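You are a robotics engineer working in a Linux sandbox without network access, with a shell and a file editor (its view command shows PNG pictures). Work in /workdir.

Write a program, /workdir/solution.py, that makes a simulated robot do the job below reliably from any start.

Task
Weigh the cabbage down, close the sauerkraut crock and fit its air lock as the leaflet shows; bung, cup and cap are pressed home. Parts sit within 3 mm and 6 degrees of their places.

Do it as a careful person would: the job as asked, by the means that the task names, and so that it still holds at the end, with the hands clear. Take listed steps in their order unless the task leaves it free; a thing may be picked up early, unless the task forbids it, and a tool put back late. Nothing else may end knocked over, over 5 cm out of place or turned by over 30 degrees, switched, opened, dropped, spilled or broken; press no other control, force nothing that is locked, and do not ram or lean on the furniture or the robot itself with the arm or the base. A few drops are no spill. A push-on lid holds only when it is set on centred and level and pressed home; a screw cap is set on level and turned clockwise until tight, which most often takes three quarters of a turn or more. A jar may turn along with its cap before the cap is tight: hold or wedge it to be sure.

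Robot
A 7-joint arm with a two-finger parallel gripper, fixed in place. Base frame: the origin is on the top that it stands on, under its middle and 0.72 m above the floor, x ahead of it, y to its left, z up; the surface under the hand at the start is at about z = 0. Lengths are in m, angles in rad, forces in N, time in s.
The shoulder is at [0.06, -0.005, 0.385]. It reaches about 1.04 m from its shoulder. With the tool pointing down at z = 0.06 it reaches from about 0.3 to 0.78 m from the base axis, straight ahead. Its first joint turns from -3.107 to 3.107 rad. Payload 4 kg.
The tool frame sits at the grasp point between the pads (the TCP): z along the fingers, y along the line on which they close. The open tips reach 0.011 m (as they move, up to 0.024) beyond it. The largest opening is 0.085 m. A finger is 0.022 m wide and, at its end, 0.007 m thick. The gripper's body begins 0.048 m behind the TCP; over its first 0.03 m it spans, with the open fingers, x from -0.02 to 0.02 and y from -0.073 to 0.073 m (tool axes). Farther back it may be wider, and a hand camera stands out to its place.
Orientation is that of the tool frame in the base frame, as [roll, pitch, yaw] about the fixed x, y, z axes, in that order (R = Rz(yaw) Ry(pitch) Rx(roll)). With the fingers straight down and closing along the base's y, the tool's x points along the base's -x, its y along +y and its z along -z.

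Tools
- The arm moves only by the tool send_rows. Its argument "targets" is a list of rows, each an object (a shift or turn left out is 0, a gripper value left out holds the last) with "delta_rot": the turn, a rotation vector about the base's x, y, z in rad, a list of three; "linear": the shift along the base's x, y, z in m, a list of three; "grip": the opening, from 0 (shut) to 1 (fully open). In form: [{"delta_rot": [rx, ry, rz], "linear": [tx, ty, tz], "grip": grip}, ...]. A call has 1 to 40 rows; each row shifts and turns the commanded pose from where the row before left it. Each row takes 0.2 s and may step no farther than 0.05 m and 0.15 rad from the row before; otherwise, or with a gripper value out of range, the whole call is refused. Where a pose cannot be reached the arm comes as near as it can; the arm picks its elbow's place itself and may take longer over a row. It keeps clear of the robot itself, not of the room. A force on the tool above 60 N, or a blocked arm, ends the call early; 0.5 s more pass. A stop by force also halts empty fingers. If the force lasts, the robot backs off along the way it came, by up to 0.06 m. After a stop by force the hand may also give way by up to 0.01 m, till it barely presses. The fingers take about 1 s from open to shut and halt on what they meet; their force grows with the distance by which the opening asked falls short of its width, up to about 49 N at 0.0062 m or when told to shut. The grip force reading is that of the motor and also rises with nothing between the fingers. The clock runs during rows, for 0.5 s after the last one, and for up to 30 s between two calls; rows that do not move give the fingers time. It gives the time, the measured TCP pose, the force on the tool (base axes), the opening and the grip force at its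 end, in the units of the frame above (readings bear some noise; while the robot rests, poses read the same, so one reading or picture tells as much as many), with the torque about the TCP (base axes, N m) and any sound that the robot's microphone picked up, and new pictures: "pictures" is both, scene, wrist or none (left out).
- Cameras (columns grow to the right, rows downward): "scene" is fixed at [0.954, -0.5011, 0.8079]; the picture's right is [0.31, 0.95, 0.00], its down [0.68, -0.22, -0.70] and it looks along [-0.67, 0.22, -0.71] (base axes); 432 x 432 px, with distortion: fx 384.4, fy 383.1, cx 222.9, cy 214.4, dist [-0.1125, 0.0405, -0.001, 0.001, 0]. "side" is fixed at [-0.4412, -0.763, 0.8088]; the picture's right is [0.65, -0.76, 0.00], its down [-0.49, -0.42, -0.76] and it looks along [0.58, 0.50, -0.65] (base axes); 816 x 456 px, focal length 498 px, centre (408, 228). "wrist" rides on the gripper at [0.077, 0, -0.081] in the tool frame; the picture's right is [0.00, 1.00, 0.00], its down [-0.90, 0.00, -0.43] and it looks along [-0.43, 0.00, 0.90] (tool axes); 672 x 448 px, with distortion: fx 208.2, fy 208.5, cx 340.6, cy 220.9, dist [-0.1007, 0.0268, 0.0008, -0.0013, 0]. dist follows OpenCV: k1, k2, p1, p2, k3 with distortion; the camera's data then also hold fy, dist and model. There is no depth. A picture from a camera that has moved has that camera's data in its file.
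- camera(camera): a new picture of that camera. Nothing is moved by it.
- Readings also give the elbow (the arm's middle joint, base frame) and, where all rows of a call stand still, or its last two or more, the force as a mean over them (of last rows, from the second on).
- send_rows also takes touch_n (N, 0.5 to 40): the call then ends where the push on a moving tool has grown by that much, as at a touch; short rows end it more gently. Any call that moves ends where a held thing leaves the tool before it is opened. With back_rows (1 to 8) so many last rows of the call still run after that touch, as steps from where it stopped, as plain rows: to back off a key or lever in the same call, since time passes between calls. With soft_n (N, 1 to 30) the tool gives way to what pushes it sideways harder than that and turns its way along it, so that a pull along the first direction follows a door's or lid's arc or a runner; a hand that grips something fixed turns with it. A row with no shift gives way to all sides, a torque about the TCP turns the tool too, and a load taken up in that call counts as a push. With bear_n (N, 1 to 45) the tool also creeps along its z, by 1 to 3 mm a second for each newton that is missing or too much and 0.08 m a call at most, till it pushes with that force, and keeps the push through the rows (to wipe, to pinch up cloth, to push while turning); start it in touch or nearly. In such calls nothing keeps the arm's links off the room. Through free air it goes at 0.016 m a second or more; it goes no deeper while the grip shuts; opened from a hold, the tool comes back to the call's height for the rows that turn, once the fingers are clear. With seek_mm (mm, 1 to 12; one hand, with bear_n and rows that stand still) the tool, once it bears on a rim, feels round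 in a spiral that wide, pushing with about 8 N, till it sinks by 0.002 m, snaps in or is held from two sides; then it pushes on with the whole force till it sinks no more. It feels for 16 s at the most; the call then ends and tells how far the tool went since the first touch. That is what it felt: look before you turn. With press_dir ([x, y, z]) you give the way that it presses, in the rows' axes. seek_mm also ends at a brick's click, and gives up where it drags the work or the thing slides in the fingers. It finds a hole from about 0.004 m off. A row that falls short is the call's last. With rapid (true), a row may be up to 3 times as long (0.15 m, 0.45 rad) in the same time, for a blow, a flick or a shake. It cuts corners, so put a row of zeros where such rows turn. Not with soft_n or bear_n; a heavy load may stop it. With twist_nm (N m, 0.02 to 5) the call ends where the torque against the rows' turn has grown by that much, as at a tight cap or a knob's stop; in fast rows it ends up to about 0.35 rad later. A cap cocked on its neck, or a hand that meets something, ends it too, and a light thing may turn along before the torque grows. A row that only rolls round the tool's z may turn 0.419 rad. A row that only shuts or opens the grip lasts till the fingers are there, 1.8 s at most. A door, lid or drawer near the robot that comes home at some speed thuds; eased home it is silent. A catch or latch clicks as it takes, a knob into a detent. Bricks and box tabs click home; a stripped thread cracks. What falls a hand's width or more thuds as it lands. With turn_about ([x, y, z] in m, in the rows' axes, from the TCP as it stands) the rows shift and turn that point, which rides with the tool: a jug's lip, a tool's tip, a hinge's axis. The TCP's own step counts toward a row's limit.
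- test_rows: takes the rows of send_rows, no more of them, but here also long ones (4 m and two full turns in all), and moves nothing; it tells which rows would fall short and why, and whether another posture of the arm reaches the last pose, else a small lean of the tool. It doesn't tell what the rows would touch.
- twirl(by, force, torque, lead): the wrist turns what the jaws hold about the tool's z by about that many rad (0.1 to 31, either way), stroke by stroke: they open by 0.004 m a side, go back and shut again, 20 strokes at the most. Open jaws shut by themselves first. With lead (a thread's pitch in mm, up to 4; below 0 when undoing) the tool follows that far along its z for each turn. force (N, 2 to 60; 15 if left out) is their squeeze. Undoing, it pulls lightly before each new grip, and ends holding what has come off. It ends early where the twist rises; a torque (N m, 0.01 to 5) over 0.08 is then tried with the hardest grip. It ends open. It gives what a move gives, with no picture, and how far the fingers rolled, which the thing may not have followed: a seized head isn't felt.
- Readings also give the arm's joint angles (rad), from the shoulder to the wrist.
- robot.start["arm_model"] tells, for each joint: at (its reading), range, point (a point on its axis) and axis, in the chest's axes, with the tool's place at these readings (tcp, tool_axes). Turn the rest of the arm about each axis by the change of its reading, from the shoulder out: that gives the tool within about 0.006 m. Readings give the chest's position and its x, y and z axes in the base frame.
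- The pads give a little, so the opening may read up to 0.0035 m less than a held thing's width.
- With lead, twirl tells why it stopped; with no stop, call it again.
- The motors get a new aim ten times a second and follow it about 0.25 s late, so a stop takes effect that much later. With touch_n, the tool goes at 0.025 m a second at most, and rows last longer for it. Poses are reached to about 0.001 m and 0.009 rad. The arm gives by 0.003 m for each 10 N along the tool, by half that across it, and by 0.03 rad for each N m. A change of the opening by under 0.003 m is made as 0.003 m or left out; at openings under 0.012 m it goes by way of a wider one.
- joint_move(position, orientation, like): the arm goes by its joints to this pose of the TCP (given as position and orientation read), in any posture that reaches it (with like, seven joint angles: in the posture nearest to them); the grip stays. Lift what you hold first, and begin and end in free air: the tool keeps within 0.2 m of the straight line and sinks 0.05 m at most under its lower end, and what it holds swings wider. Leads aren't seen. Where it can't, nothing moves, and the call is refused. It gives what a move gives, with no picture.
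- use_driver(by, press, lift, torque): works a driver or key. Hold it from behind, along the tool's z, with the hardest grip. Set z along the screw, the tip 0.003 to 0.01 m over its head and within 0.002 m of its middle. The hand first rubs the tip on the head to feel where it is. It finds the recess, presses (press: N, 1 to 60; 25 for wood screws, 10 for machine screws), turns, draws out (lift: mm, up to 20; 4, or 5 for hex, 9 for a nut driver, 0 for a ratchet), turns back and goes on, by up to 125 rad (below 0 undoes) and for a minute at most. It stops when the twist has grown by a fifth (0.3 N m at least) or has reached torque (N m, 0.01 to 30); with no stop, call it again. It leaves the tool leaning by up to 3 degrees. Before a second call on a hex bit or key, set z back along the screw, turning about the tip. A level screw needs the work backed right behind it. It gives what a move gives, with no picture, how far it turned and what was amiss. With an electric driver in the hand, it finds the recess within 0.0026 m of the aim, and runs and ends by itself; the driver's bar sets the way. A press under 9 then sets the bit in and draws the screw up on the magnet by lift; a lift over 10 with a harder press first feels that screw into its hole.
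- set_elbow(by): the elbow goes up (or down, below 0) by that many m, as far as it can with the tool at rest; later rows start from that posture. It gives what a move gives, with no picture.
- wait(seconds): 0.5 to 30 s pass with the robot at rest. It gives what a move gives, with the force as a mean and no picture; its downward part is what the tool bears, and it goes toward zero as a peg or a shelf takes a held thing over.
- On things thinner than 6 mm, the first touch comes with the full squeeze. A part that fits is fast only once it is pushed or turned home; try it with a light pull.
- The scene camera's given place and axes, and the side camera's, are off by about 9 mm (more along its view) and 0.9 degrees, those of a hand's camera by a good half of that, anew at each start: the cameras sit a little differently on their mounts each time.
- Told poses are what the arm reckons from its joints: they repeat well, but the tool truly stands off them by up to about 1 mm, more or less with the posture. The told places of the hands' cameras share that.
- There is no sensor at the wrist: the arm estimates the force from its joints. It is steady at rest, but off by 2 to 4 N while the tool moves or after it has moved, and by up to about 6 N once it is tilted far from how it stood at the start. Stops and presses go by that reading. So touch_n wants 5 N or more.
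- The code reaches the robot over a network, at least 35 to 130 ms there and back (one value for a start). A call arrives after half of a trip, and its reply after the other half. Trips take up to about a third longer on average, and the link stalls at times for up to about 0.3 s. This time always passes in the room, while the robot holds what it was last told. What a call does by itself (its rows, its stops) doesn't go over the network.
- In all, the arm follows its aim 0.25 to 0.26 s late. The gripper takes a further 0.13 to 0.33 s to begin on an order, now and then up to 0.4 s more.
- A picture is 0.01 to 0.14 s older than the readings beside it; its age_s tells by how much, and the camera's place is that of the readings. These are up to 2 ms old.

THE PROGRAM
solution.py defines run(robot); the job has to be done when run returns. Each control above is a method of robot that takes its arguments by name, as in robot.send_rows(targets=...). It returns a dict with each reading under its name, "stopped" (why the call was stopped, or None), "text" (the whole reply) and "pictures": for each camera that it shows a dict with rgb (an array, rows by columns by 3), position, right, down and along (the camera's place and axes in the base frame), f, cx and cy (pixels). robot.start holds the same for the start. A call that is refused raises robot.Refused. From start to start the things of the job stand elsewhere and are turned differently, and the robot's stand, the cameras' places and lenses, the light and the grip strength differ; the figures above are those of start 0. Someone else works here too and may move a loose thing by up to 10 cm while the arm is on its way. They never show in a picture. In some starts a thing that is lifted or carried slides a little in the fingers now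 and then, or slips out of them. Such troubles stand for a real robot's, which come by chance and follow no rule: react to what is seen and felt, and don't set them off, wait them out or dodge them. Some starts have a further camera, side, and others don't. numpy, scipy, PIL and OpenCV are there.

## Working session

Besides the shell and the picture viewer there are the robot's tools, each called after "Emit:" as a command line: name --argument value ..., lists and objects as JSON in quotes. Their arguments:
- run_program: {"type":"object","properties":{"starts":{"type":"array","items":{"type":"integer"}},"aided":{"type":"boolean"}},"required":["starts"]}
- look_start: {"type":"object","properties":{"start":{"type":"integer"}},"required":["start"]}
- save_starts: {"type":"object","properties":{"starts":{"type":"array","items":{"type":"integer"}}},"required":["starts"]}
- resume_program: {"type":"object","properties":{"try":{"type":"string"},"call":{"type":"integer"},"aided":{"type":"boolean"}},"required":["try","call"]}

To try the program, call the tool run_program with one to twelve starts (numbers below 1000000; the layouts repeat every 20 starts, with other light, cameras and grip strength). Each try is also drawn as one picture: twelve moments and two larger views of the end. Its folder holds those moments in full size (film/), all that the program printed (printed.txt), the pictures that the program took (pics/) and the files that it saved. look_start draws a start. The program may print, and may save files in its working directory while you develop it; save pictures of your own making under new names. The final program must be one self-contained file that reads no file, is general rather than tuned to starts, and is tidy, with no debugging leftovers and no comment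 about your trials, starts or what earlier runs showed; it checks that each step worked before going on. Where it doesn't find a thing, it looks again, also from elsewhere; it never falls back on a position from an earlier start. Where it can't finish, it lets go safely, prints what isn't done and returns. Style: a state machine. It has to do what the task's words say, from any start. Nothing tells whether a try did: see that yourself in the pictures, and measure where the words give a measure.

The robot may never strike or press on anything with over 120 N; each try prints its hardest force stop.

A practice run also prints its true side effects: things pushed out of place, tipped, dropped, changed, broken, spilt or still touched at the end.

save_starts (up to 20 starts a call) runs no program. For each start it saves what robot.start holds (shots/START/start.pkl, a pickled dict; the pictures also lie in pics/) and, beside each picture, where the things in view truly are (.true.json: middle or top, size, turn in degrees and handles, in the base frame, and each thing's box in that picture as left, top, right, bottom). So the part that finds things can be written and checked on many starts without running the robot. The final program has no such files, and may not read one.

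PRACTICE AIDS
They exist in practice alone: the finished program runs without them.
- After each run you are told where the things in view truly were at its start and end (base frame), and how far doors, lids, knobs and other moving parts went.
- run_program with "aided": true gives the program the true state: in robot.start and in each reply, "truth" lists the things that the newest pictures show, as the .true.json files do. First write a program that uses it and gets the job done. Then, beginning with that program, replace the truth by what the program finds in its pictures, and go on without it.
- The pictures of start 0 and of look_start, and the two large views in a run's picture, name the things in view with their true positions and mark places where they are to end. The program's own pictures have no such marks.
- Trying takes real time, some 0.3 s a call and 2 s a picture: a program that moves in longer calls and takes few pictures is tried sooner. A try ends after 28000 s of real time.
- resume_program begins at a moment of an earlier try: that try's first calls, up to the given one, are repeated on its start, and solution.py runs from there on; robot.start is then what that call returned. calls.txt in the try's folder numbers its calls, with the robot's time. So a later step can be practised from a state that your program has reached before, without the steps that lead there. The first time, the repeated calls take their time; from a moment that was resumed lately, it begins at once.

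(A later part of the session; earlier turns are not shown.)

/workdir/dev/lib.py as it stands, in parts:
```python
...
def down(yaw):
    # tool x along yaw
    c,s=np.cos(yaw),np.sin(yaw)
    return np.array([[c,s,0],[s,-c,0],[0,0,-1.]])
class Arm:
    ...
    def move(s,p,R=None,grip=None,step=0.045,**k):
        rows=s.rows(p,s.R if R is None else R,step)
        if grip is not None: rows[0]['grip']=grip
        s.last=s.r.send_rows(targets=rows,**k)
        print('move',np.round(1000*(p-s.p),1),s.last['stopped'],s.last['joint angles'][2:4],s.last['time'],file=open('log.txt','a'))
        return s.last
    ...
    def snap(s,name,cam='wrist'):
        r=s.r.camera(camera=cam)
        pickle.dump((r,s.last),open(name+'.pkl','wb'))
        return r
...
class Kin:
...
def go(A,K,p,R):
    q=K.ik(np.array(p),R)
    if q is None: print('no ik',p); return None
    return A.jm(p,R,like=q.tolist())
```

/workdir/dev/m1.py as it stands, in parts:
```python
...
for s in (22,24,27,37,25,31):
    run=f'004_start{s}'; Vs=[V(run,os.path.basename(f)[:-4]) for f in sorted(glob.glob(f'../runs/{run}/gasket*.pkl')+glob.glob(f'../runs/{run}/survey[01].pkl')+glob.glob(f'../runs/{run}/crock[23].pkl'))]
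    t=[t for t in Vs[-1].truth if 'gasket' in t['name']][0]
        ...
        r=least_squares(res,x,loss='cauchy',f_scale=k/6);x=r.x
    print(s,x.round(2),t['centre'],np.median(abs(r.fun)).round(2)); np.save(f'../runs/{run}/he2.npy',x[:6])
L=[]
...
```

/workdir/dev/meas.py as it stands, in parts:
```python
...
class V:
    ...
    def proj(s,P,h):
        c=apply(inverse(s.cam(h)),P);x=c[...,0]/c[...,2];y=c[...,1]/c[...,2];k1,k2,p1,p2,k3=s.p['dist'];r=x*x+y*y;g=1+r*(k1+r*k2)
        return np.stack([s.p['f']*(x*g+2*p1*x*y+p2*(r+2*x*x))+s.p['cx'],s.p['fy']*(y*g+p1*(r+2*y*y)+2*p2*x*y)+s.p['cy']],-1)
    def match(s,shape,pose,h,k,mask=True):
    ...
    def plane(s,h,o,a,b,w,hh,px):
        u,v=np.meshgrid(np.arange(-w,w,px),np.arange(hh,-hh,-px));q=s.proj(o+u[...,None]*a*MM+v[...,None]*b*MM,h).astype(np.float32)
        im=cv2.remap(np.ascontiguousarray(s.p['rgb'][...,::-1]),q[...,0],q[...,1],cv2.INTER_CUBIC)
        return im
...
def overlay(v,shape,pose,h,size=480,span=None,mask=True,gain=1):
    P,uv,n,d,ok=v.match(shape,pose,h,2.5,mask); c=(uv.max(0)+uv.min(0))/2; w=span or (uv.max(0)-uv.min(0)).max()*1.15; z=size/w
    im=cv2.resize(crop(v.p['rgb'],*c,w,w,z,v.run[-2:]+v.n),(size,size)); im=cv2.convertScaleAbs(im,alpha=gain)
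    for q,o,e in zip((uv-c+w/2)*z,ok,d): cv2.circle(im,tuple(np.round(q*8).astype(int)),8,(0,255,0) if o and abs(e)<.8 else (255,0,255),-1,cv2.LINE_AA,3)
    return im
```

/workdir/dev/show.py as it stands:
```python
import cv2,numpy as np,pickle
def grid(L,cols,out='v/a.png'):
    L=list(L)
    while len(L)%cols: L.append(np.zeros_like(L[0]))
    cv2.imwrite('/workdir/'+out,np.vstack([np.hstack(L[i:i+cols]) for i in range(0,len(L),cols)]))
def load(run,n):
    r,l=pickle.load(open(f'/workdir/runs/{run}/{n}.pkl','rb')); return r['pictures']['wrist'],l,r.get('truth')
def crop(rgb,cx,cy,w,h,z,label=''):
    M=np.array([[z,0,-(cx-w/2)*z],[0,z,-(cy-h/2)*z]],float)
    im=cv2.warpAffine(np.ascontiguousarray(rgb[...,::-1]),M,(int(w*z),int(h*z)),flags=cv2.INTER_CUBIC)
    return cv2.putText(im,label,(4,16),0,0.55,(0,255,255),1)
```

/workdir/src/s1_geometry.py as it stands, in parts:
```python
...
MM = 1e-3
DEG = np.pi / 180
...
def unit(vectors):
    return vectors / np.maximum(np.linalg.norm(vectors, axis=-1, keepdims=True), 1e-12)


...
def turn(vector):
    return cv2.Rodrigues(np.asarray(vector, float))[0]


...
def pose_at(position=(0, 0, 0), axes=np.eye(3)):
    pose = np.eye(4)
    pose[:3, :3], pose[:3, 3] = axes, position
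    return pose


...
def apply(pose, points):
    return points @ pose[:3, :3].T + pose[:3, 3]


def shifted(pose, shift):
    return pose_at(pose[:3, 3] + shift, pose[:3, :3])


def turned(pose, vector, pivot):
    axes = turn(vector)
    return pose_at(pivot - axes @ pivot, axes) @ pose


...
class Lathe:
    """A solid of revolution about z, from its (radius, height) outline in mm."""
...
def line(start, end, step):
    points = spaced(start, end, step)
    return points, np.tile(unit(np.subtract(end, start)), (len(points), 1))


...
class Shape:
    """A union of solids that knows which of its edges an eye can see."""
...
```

View /workdir/v/a.png

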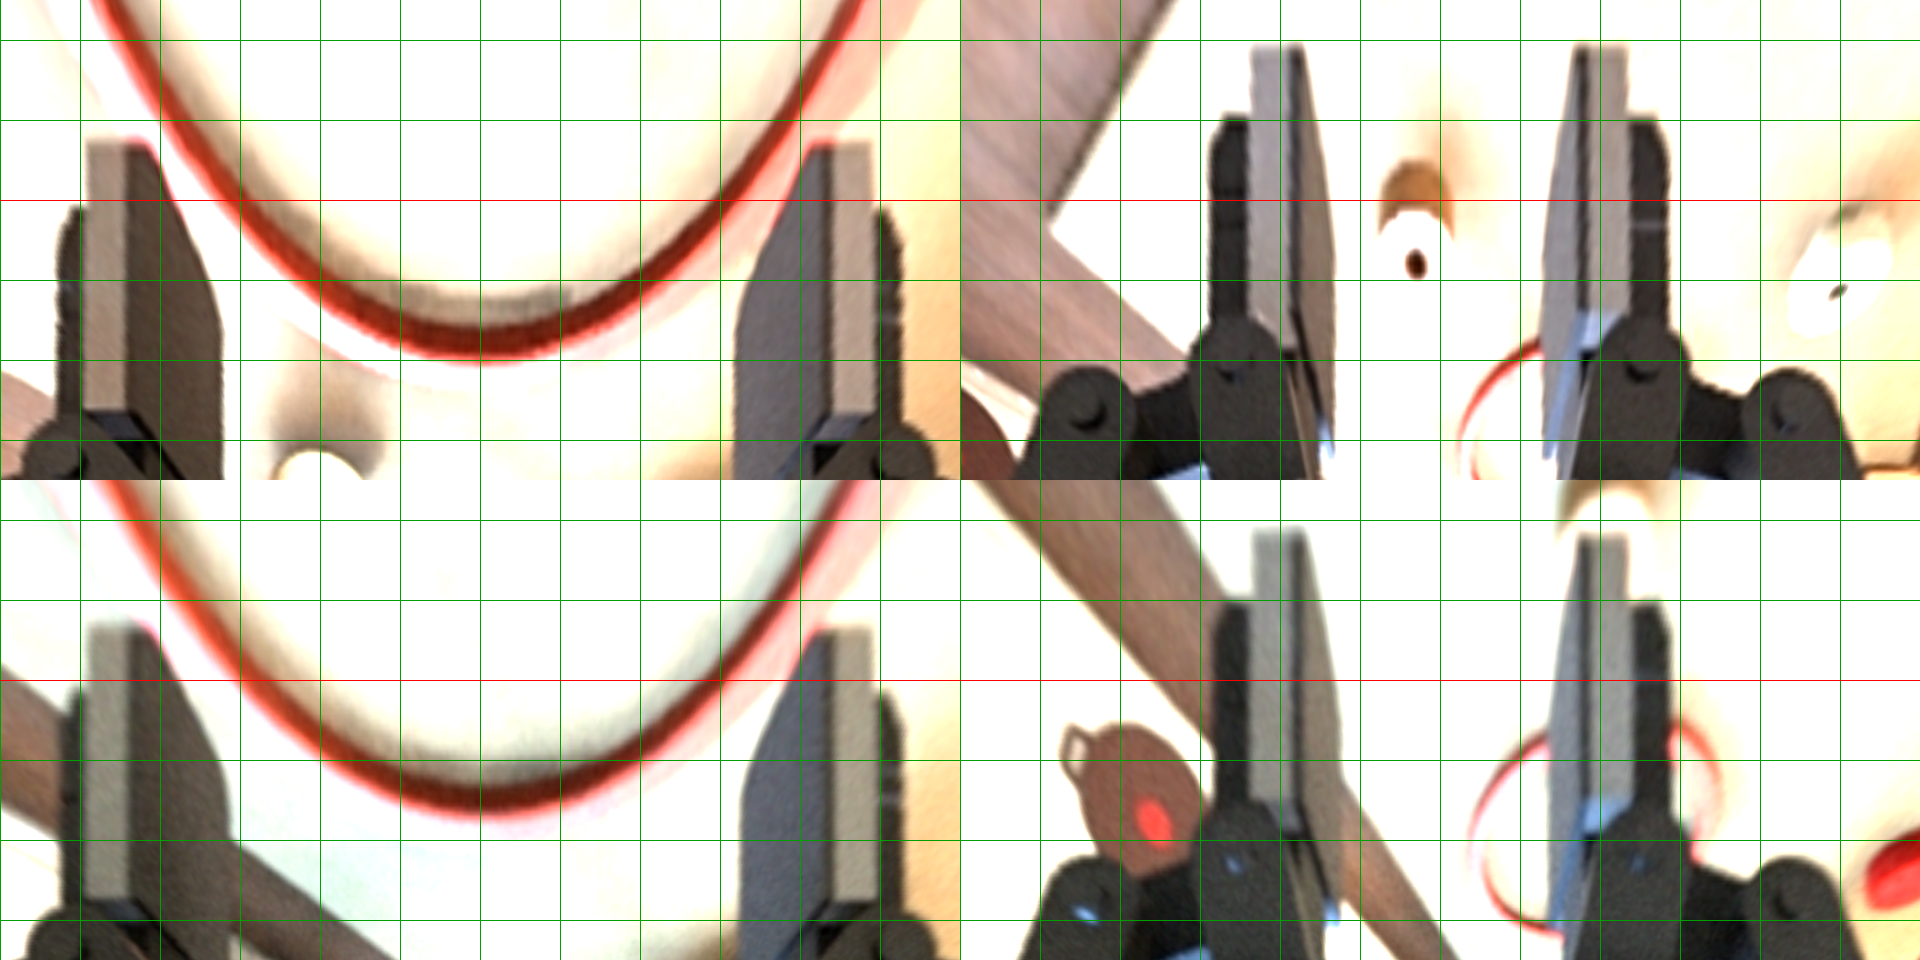

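```bash
cd /workdir/dev; cat > m2.py <<'E'
from meas import *
import sys
np.set_printoptions(suppress=True,linewidth=200)
def tpose(t,hgt):
    R=Rotation.from_euler('z',t['yaw']*DEG).as_matrix()
    return pose_at([*t['centre'][:2],0.012],R)
def fitlathe(f,g,sets,step,free=(0,1),ks=(3,2.5,2,2,1.5),prior=0.5):
    g0=np.array(g,float); g=g0.copy()
    for k in ks:
        sh=Shape([Lathe(f(g))],step); C=np.array(f(g))*MM; D=np.roll(C,-1,0)-C; M=[]
        for i,(Vs,h,po) in enumerate(sets):
            for v in Vs:
                P,uv,n,d,ok=[a for a in v.match(sh,po,h,k)]; P,uv,n,d=P[ok],uv[ok],n[ok],d[ok]
                rz=np.c_[np.hypot(P[:,0],P[:,1]),P[:,2]]; t=np.clip(((rz[:,None]-C)*D).sum(-1)/(D*D).sum(1),0,1); j=np.linalg.norm(C+t[...,None]*D-rz[:,None],axis=-1).argmin(1)
                M.append((i,v,h,unit(P[:,:2]),j,t[np.arange(len(j)),j][:,None],uv,n,d))
        def mv(po,y):
            e=np.zeros(6);e[list(free)]=y; return shifted(po@turned(np.eye(4),e[3:]*0.01,sh.middle),e[:3]*MM)
        def res(x):
            C=np.array(f(x[:len(g)]))*MM; D=np.roll(C,-1,0)-C; Y_=x[len(g):].reshape(len(sets),-1);o=[]
            for i,v,h,u,j,t,uv,n,d in M:
                rz=C[j]+t*D[j]; o.append(((v.proj(apply(mv(sets[i][2],Y_[i]),np.c_[u*rz[:,:1],rz[:,1]]),h)-uv)*n).sum(1)-d)
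            return np.r_[np.concatenate(o),np.repeat((x[:len(g)]-g0)*prior/10,100)]
        r=least_squares(res,np.r_[g,np.zeros(len(free)*len(sets))],loss='cauchy',f_scale=k/5,max_nfev=8); g=r.x[:len(g)]
        for s,y in zip(sets,r.x[len(g):].reshape(len(sets),-1)): s[2]=mv(s[2],y)
    print(g.round(1),np.median(abs(r.fun)).round(2)); return Shape([Lathe(f(g))],step)
def getsets(n,starts=(22,24,27,37,25,31)):
    S=[]
    for s in starts:
        run=f'004_start{s}'; Vs=[V(run,os.path.basename(f)[:-4]) for f in sorted(glob.glob(f'../runs/{run}/{n}*.pkl'))]
        t=[t for v in Vs for t in v.truth if t['name'].endswith(n)][0]
        if t['tilt']==0: S.append([Vs,np.load(f'../runs/{run}/he2.npy'),tpose(t,0)])
    return S
if __name__=='__main__':
  L=[]
  for n,f,g,step in [
   ('crock',lambda g:[(0,0),(g[0],0),(g[1],100),(g[2],g[3]),(g[4],g[3]),(g[4],g[5]),(g[6],g[5]),(g[7],g[8]),(0,g[8])],[62,70,76,155,71,149,60,60,85],6),
   ('disc',lambda g:[(0,0),(g[0],0),(g[0],g[1]),(g[2],g[1]),(g[3],g[4]),(0,g[4])],[57.5,8,10,10,46],4),
   ('lid',lambda g:[(g[5],0),(g[0],0),(g[0],g[1]),(g[2],g[3]),(g[2],g[4]),(g[5],g[4])],[74,6,18,24,48,11.5],4),
   ('gasket',lambda g:[(g[0],0),(g[1],0),(g[2],g[4]),(g[3],g[4])],[61,69.3,69.3,61,10],5),
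   ('bung',lambda g:[(g[0],0),(g[1],0),(g[1],g[2]),(g[3],g[2]),(g[3],g[4]),(g[0],g[4])],[4.5,11,14,16,26],2),
   ('bell',lambda g:[(0,0),(g[0],0),(g[1],g[2]),(0,g[2])],[13,13,36],2),
   ('cap',lambda g:[(0,0),(g[0],0),(g[1],g[2]),(0,g[2])],[20.5,20.5,20],2)]:
    S=getsets(n);print(n,end=' ');sh=fitlathe(f,g,S,step)
    for i,j in {'crock':((0,1),(2,3),(3,0)),'disc':((1,0),),'lid':((2,2),),'bung':((0,2),)}.get(n,()): L.append(overlay(S[i][0][j],sh,S[i][2],S[i][1],560))
  grid(L,3)
E
python3 m2.py
```

```text
crock [ 62.   70.   75.3 155.7  71.6 149.7  60.4  62.3  80.9] 0.24
disc [57.5  8.5 10.7 11.  45.7] 0.13
lid [73.9 14.3 19.2 19.8 48.6 12.1] 0.21
gasket [61.6 69.5 69.5 60.7  9.5] 0.25
bung [ 4.3  9.6 13.2 15.8 25.5] 0.18
bell [12.5 12.2 36.5] 0.3
cap [20.3 19.2 19.9] 0.19
```

View /workdir/v/a.png

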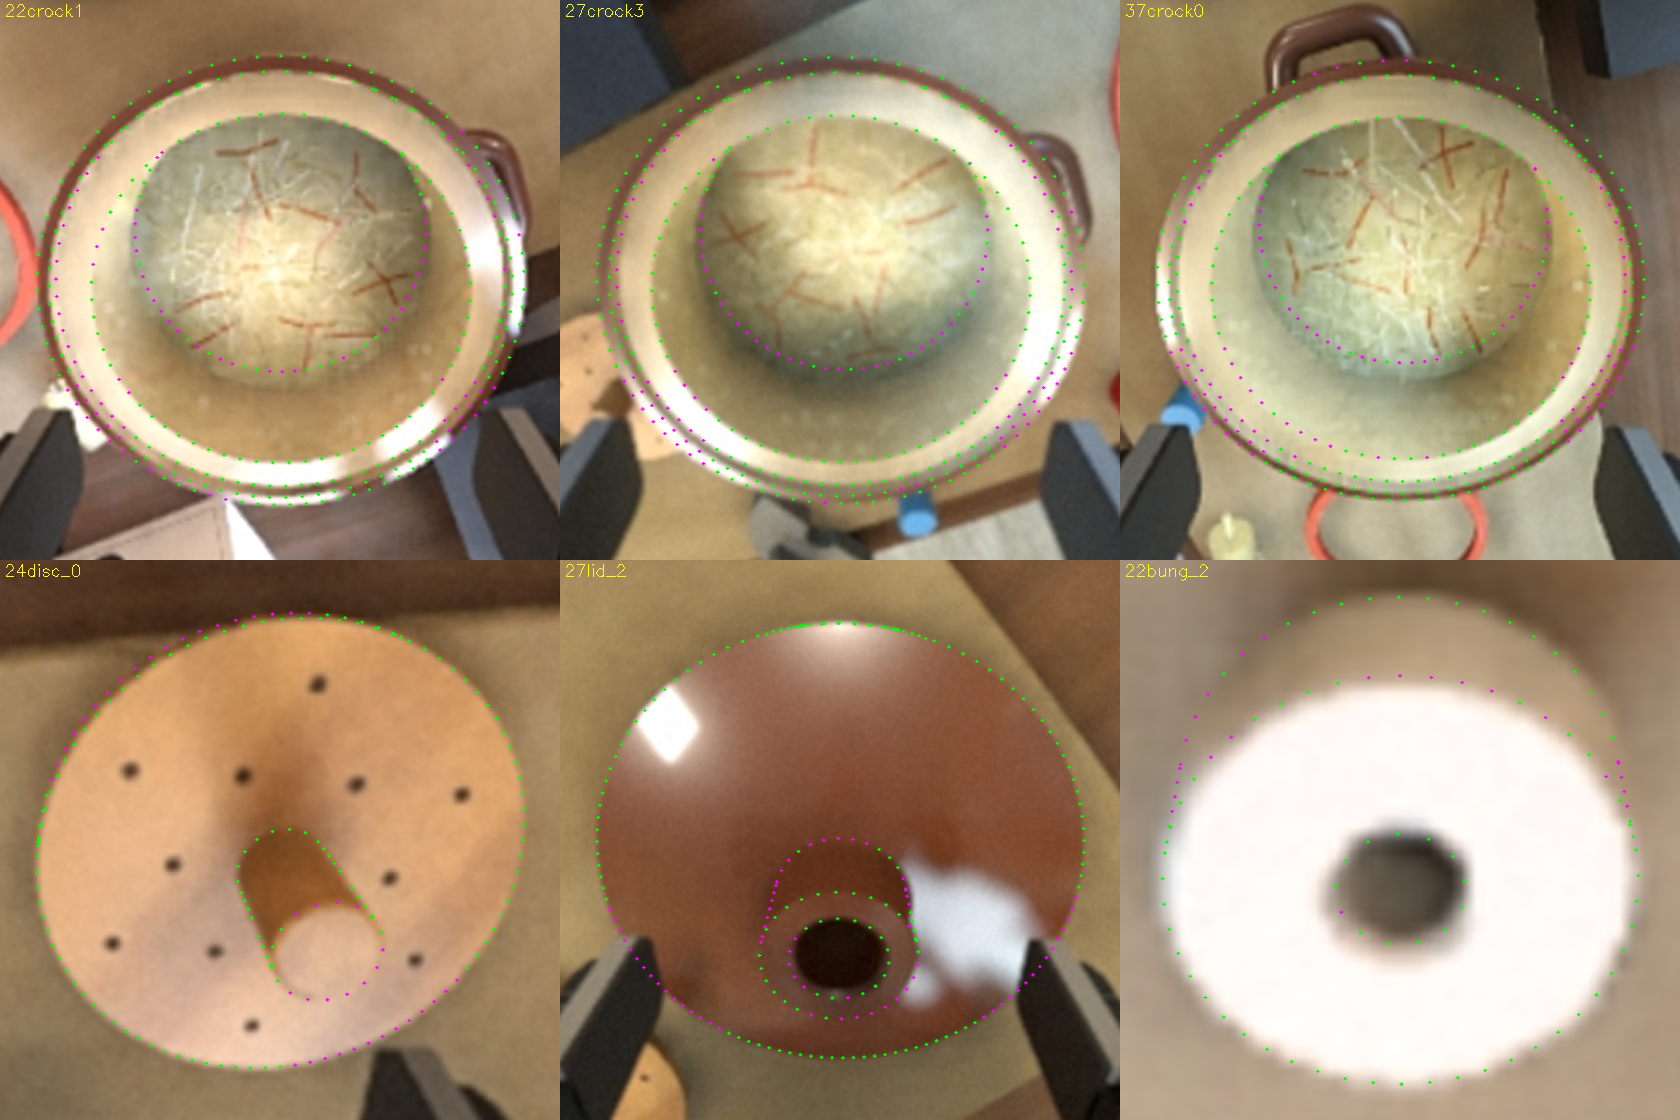

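```bash
cd /workdir/dev; cat > m3.py <<'E'
from m2 import *
L=[]
def ortho(Vs,h,po,z,w,px,a=0,b=1):
    im=np.mean([v.plane(h,apply(po,np.array([0,0,z*MM])),po[:3,a],po[:3,b],w,w,px) for v in Vs],0).astype(np.uint8); n=im.shape[0]
    for y in range(-(w//10)*10,w+1,10):
        c=int((y+w)/px); col=(0,160,0) if y else (0,0,255); cv2.line(im,(c,0),(c,n),col,1);cv2.line(im,(0,c),(n,c),col,1)
    return cv2.putText(cv2.resize(im,(480,480)),str(z),(4,16),0,0.55,(0,255,255),1)
run='004_start24';h=np.load(f'../runs/{run}/he2.npy')
Vs=[V(run,f'weight-0.165_{i}') for i in range(4)]; t=[t for t in Vs[0].truth if t['centre'][0]==-0.165][0]
for z in (20,38): L.append(cv2.convertScaleAbs(ortho(Vs,h,tpose(t,0),z,60,0.25),alpha=1.4))
S=getsets('crock',(24,))[0]
for z in (100,120): L.append(ortho(S[0]+[V(run,'survey1')],h,S[2],z,100,200/480))
def lying(n,s,mid):
    run=f'004_start{s}'; Vs=[V(run,os.path.basename(f)[:-4]) for f in sorted(glob.glob(f'../runs/{run}/{n}*.pkl'))];h=np.load(f'../runs/{run}/he2.npy')
    t=[t for v in Vs for t in v.truth if t['name'].endswith(n)][0]; best=[]
    for y in np.arange(0,360,6):
        po=pose_at(t['centre'],turn(Z*y*DEG)@turn(Y*t['tilt']*DEG))@pose_at([0,0,-mid*MM])
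        best.append((np.mean([(lambda m:(m[4]&(abs(m[3])<1)).mean())(v.match(sh,po,h,2)) for v in Vs]),y,po))
    b=max(best,key=lambda b:b[0]); print(s,t['yaw'],b[:2]); return [Vs,h,b[2]]
f=lambda g:[(0,0),(g[0],0),(g[1],g[2]),(g[3],g[2]),(g[4],g[5]),(g[6],g[5]),(g[6],g[7]),(g[8],g[7]),(g[8],g[9]),(g[10],g[9]),(g[10],g[2]+3),(g[11],g[2]+3),(g[11],g[12]),(0,g[12])]
g=[3.5,3.75,22,16.5,17,53,19.5,56,17,64,15.5,3.75,62]; sh=Shape([Lathe(f(g))],2)
S=[lying('cup',s,32) for s in (22,24,27,37,25,31)]; sh=fitlathe(f,g,S,2,free=range(5))
for i,j in ((0,2),(1,2),(1,3),(3,2),(5,2)): L.append(overlay(S[i][0][j],sh,S[i][2],S[i][1]))
f=lambda g:[(g[0],0),(g[1],0),(g[5],g[2]),(g[3],g[2]),(g[6],g[4]),(g[7],g[4])];g=[4.3,10,15,16,26,11,16,4.3]; sh=Shape([Lathe(f(g))],2)
S=[lying('bung',s,13) for s in (27,37)]; sh=fitlathe(f,g,S,2,free=range(5),prior=0.2)
for i,j in ((0,3),(1,2)): L.append(overlay(S[i][0][j],sh,S[i][2],S[i][1]))
f=lambda g:[(0,34),(g[0],34),(g[0],0),(g[1],0),(g[2],g[3]),(0,g[3])];g=[11.5,13,12.5,36]; sh=Shape([Lathe(f(g))],2)
S=[lying('bell',s,18) for s in (22,31)]; sh=fitlathe(f,g,S,2,free=range(5),prior=0.2)
for i,j in ((0,3),): L.append(overlay(S[i][0][j],sh,S[i][2],S[i][1]))
grid(L,4)
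E
python3 m3.py
```

```text
22 16.0 (np.float64(0.3491329636877582), np.int64(282))
24 6.0 (np.float64(0.3313642760748024), np.int64(108))
27 73.0 (np.float64(0.29671777761639273), np.int64(342))
37 75.0 (np.float64(0.3306823037498953), np.int64(342))
25 94.0 (np.float64(0.32001243139931196), np.int64(6))
31 -40.0 (np.float64(0.3892600335527165), np.int64(228))
[ 3.4  4.1 19.9 17.  16.8 52.8 19.8 52.8 16.5 63.1 15.9  4.  63.6] 0.22
27 -49.0 (np.float64(0.462104116469474), np.int64(0))
37 112.0 (np.float64(0.6964325974581392), np.int64(156))
[ 4.1  9.8 14.  16.3 26.4 10.5 15.4  5.8] 0.03
22 92.0 (np.float64(0.7027563535415705), np.int64(0))
31 88.0 (np.float64(0.7176078889233393), np.int64(0))
[10.7 12.9 13.  35.7] 0.1
```

View /workdir/v/a.png

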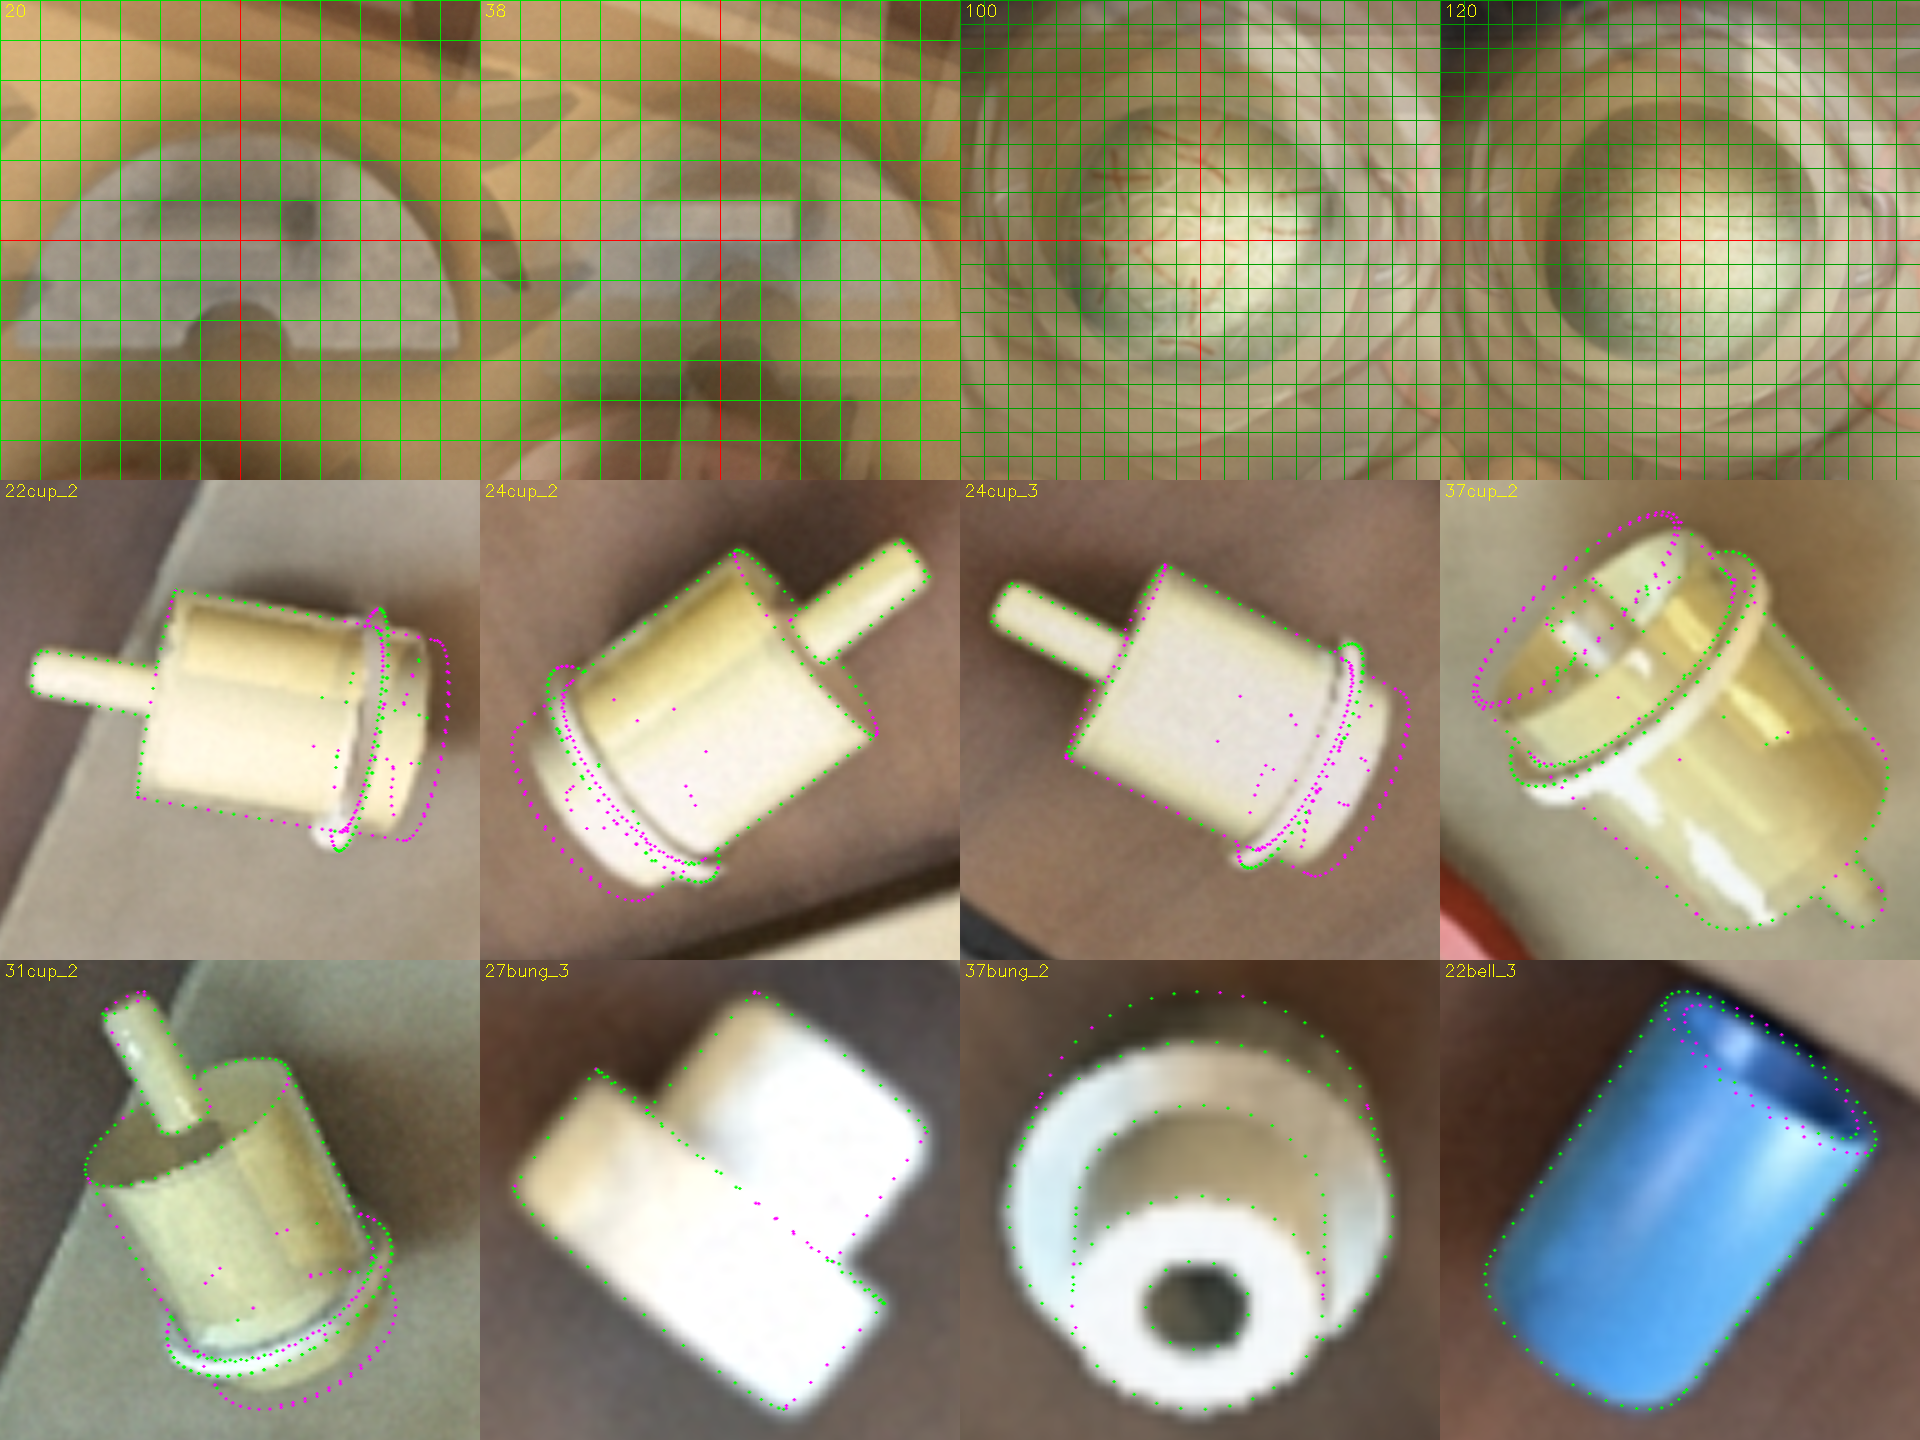

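```bash
cd /workdir; cat > dev/e4.py <<'E'
def tip(g): return np.sqrt(0.05715**2-(g/2-0.006)**2)-0.0368
def run(robot):
    A=Arm(robot);K=Kin(robot.start); F=open('out.txt','w')
    def P(*a): print(*a,file=F,flush=True)
    def tr(n): return [t for t in robot.camera(camera='wrist')['truth'] if t['name'].endswith(n)]
    def show(n,tag=''): P('  ',tag,n,[(t['centre'],t['yaw'],t['tilt']) for t in tr(n)])
    def rep(tag):
        r=A.last; P(tag,r['position'],r['wrist_force'],r['finger_gap'],r['finger_force'],r['stopped'],{k:v for k,v in r.items() if k not in robot.start and 'joints' not in k},r['time'])
    def rows(t,**k): A.last=robot.send_rows(targets=t,**k)
    def grip(g): rows([dict(grip=g/0.085)])
    D=down(-np.pi/2)
    go(A,K,[0.1,-0.31,0.34],D); c=np.array(tr('crock')[0]['centre'][:2]); ALL=robot.camera(camera='wrist')['truth']
    def where(n,i=0):
        t=[t for t in ALL if t['name'].endswith(n)][i]; A.move([*t['centre'][:2],0.33],D)
        return min(tr(n),key=lambda u:np.linalg.norm(np.subtract(u['centre'],t['centre'])))
    def pick(n,xy,zt,w,R,op,g=0):
        A.move([*xy,0.2],R,grip=op/0.085);A.move([*xy,0.1],R);z=0.012+zt+tip(w);A.move([*xy,z],R,step=0.02);A.move([*xy,z],R);A.snap(n+'_pre');grip(g);rep(n+' grip');A.snap(n+'_got')
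        A.move([*xy,0.33],R);rep('lifted');A.snap(n+'_held');show(n.strip('01'));return z-0.012
    def put(n,xy,z,R,op,deep=0.03):
        A.move([*xy,0.33],R);A.move([*xy,max(z,0.22)+0.01],R);A.snap(n+'_over');show(n.strip('01'));A.move([*xy,z],R,step=0.01);A.move([*xy,z],R);rep('above')
        A.move([*xy,z-deep],R,step=0.002,touch_n=8);rep('touch');show(n.strip('01'))
        if n in('bung','cap'):
            for f in (15,30,45):
                rows([{}]*5,bear_n=f);rep(f'bear{f}');show(n)
            rows([{}]);rep('zero');rows([dict(linear=[0,0,0.005])]);rep('up5');rows([dict(linear=[0,0,0.005])]);rep('up5')
        grip(op);rep('open');A.move([*xy,0.33],R);A.move([*c,0.33],D,grip=1);A.snap(n+'_done');show(n.strip('01'),'END')
    t=where('gasket');xy=t['centre'][:2];A.move([*xy,0.045],grip=0);A.move([*xy,0.02],step=0.001,touch_n=6);rep('board');rows([{}]*3);rep('zero')
    for i in range(3): rows([dict(linear=[0,0,0.001])]);rep('up1')
    A.move([*xy,0.3],grip=1)
    t=where('disc');h=pick('disc',t['centre'][:2],0.02,0.022,D,0.05);put('disc',c,0.125+h,D,0.04)
    for i,s in ((0,1),(1,-1)):
        t=where('weight',i);y=np.radians(t['yaw']);xy=t['centre'][:2]+0.005*np.array([-np.sin(y),np.cos(y)]);fl=np.sin(y)>0
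        h=pick(f'weight{i}',xy,0.024,0.014,down(y+np.pi*fl),0.04); R=down(np.pi*fl+(0 if s>0 else np.pi));A.move(A.p,D);put(f'weight{i}',c+[0,s*0.034],0.135+h,R,0.026)
    t=where('gasket');h=pick('gasket',t['centre'][:2]+np.array([0.065,0]),0.003,0.008,D,0.03);put('gasket',c+[0.065,0],0.175+h,D,0.02)
    t=where('lid');h=pick('lid',t['centre'][:2],0.029,0.039,D,0.07);put('lid',c,0.18+h,D,0.06,0.04)
    t=where('bung');h=pick('bung',t['centre'][:2],0.016,0.032,D,0.06);put('bung',c,0.218+h,D,0.05)
    # cup, with a level hand
    t=where('cup');y=np.radians(t['yaw']-90);u=np.array([np.cos(y),np.sin(y),0]);R=Rot.from_rotvec(np.cross(u,[0,0,1])*np.radians(4)).as_matrix()@down(y)
    xy=(t['centre']+u*0.003)[:2];go(A,K,[*xy,0.3],R);pick('cup',xy,0.008,0.034,R,0.06)
    off=A.R.T@(np.array(tr('cup')[0]['centre'])-A.p);P('off',off)
    a=np.array([-0.9,-0.436,0]);R=np.array([[0,0,1],np.cross(a,[0,0,1]),a]).T;xy=c-a[:2]*off[2]
    go(A,K,[*xy,0.36],R);rep('jm');P(A.last['joint angles']);A.move([*xy,0.263],R);A.move([*xy,0.263],R);A.snap('cup_over');show('cup');rep('above')
    A.move([*xy,0.22],R,step=0.002,touch_n=8);rep('touch');show('cup')
    for f in (15,30):
        rows([{}]*5,bear_n=f,press_dir=[0,0,-1],seek_mm=3);rep(f'seek{f}');show('cup')
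    rows([dict(linear=[0,0,0.004])]);rep('up');grip(0.07);A.move([*xy,0.38],R);go(A,K,[*c,0.36],D);A.move([*c,0.30],D);A.snap('cup_done');show('cup');grip(0)
    A.move([*c,0.27],D,step=0.002,touch_n=8);rep('touch');rows([{}]*5,bear_n=45);rep('bear');show('cup');A.move([*c,0.35],D,grip=1)
    t=where('bell');h=pick('bell',t['centre'][:2],0.026,0.026,D,0.05);put('bell',c,0.27+h,D,0.04,0.05)
    t=where('cap');h=pick('cap',t['centre'][:2],0.006,0.04,D,0.06);put('cap',c,0.272+h,D,0.06)
E
cat dev/lib.py dev/e4.py > solution.py
```

```text
(no output)
```

Emit:
run_program --starts '[6]' --aided true

```text
start 6: the program ran to its end; ended at 293 s after 269 calls; force stops 1, the hardest at 70 N; side effects: none; picture: runs/005_start6/film.png
truly, at the start (base frame, m): sauerkraut crock middle [0.155, -0.224, 0.09], turned 0.0 degrees; pressing disc middle [-0.03, -0.278, 0.035], turned 0.0 degrees; half weight middle [0.022, -0.415, 0.031], turned -23.0 degrees; half weight middle [-0.192, -0.432, 0.031], turned 149.0 degrees; rubber gasket middle [0.384, -0.277, 0.017], turned -77.0 degrees; crock lid middle [-0.192, -0.267, 0.036], turned 0.0 degrees; air lock bell middle [0.191, -0.34, 0.03], turned -127.0 degrees; rubber bung middle [0.139, -0.433, 0.025], turned 113.0 degrees; air lock cup middle [0.538, -0.411, 0.03], turned 87.0 degrees; air lock cap middle [0.318, -0.436, 0.022], turned 77.0 degrees; crock board middle [0.154, -0.299, 0.017], turned 0.0 degrees
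truly, at the end (base frame, m): sauerkraut crock middle [0.155, -0.224, 0.09], turned 0.0 degrees; pressing disc middle [0.154, -0.223, 0.133], turned 0.0 degrees; half weight middle [0.154, -0.194, 0.137], turned 1.0 degrees; half weight middle [0.155, -0.25, 0.137], turned -179.0 degrees; rubber gasket middle [0.155, -0.223, 0.167], turned -77.0 degrees; crock lid middle [0.154, -0.222, 0.187], turned 0.0 degrees; air lock bell middle [0.191, -0.34, 0.03], turned -127.0 degrees; rubber bung middle [0.154, -0.222, 0.21], turned 114.0 degrees; air lock cup middle [0.154, -0.222, 0.235], turned -59.0 degrees; air lock cap middle [0.154, -0.222, 0.266], turned 86.0 degrees; crock board middle [0.155, -0.299, 0.017], turned 0.0 degrees
truly, parts that move: radio volume knob turns from 0 (shut) to 270 (open) degrees: 0 at the start, 0 to 0 on the way, 0 at the end; microwave power dial turns from 0 (shut) to 180 (open) degrees: 180 at the start, 180 to 180 on the way, 180 at the end; microwave timer dial turns from 0 (shut) to 300 (open) degrees: 0 at the start, 0 to 0 on the way, 0 at the end
solution.py:111: UserWarning: Gimbal lock detected. Setting third angle to zero since it is not possible to uniquely determine all angles.
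  go(A,K,[*xy,0.36],R);rep('jm');P(A.last['joint angles']);A.move([*xy,0.263],R);A.move([*xy,0.263],R);A.snap('cup_over');show('cup');rep('above')
refused it found no way there; nothing moved
```

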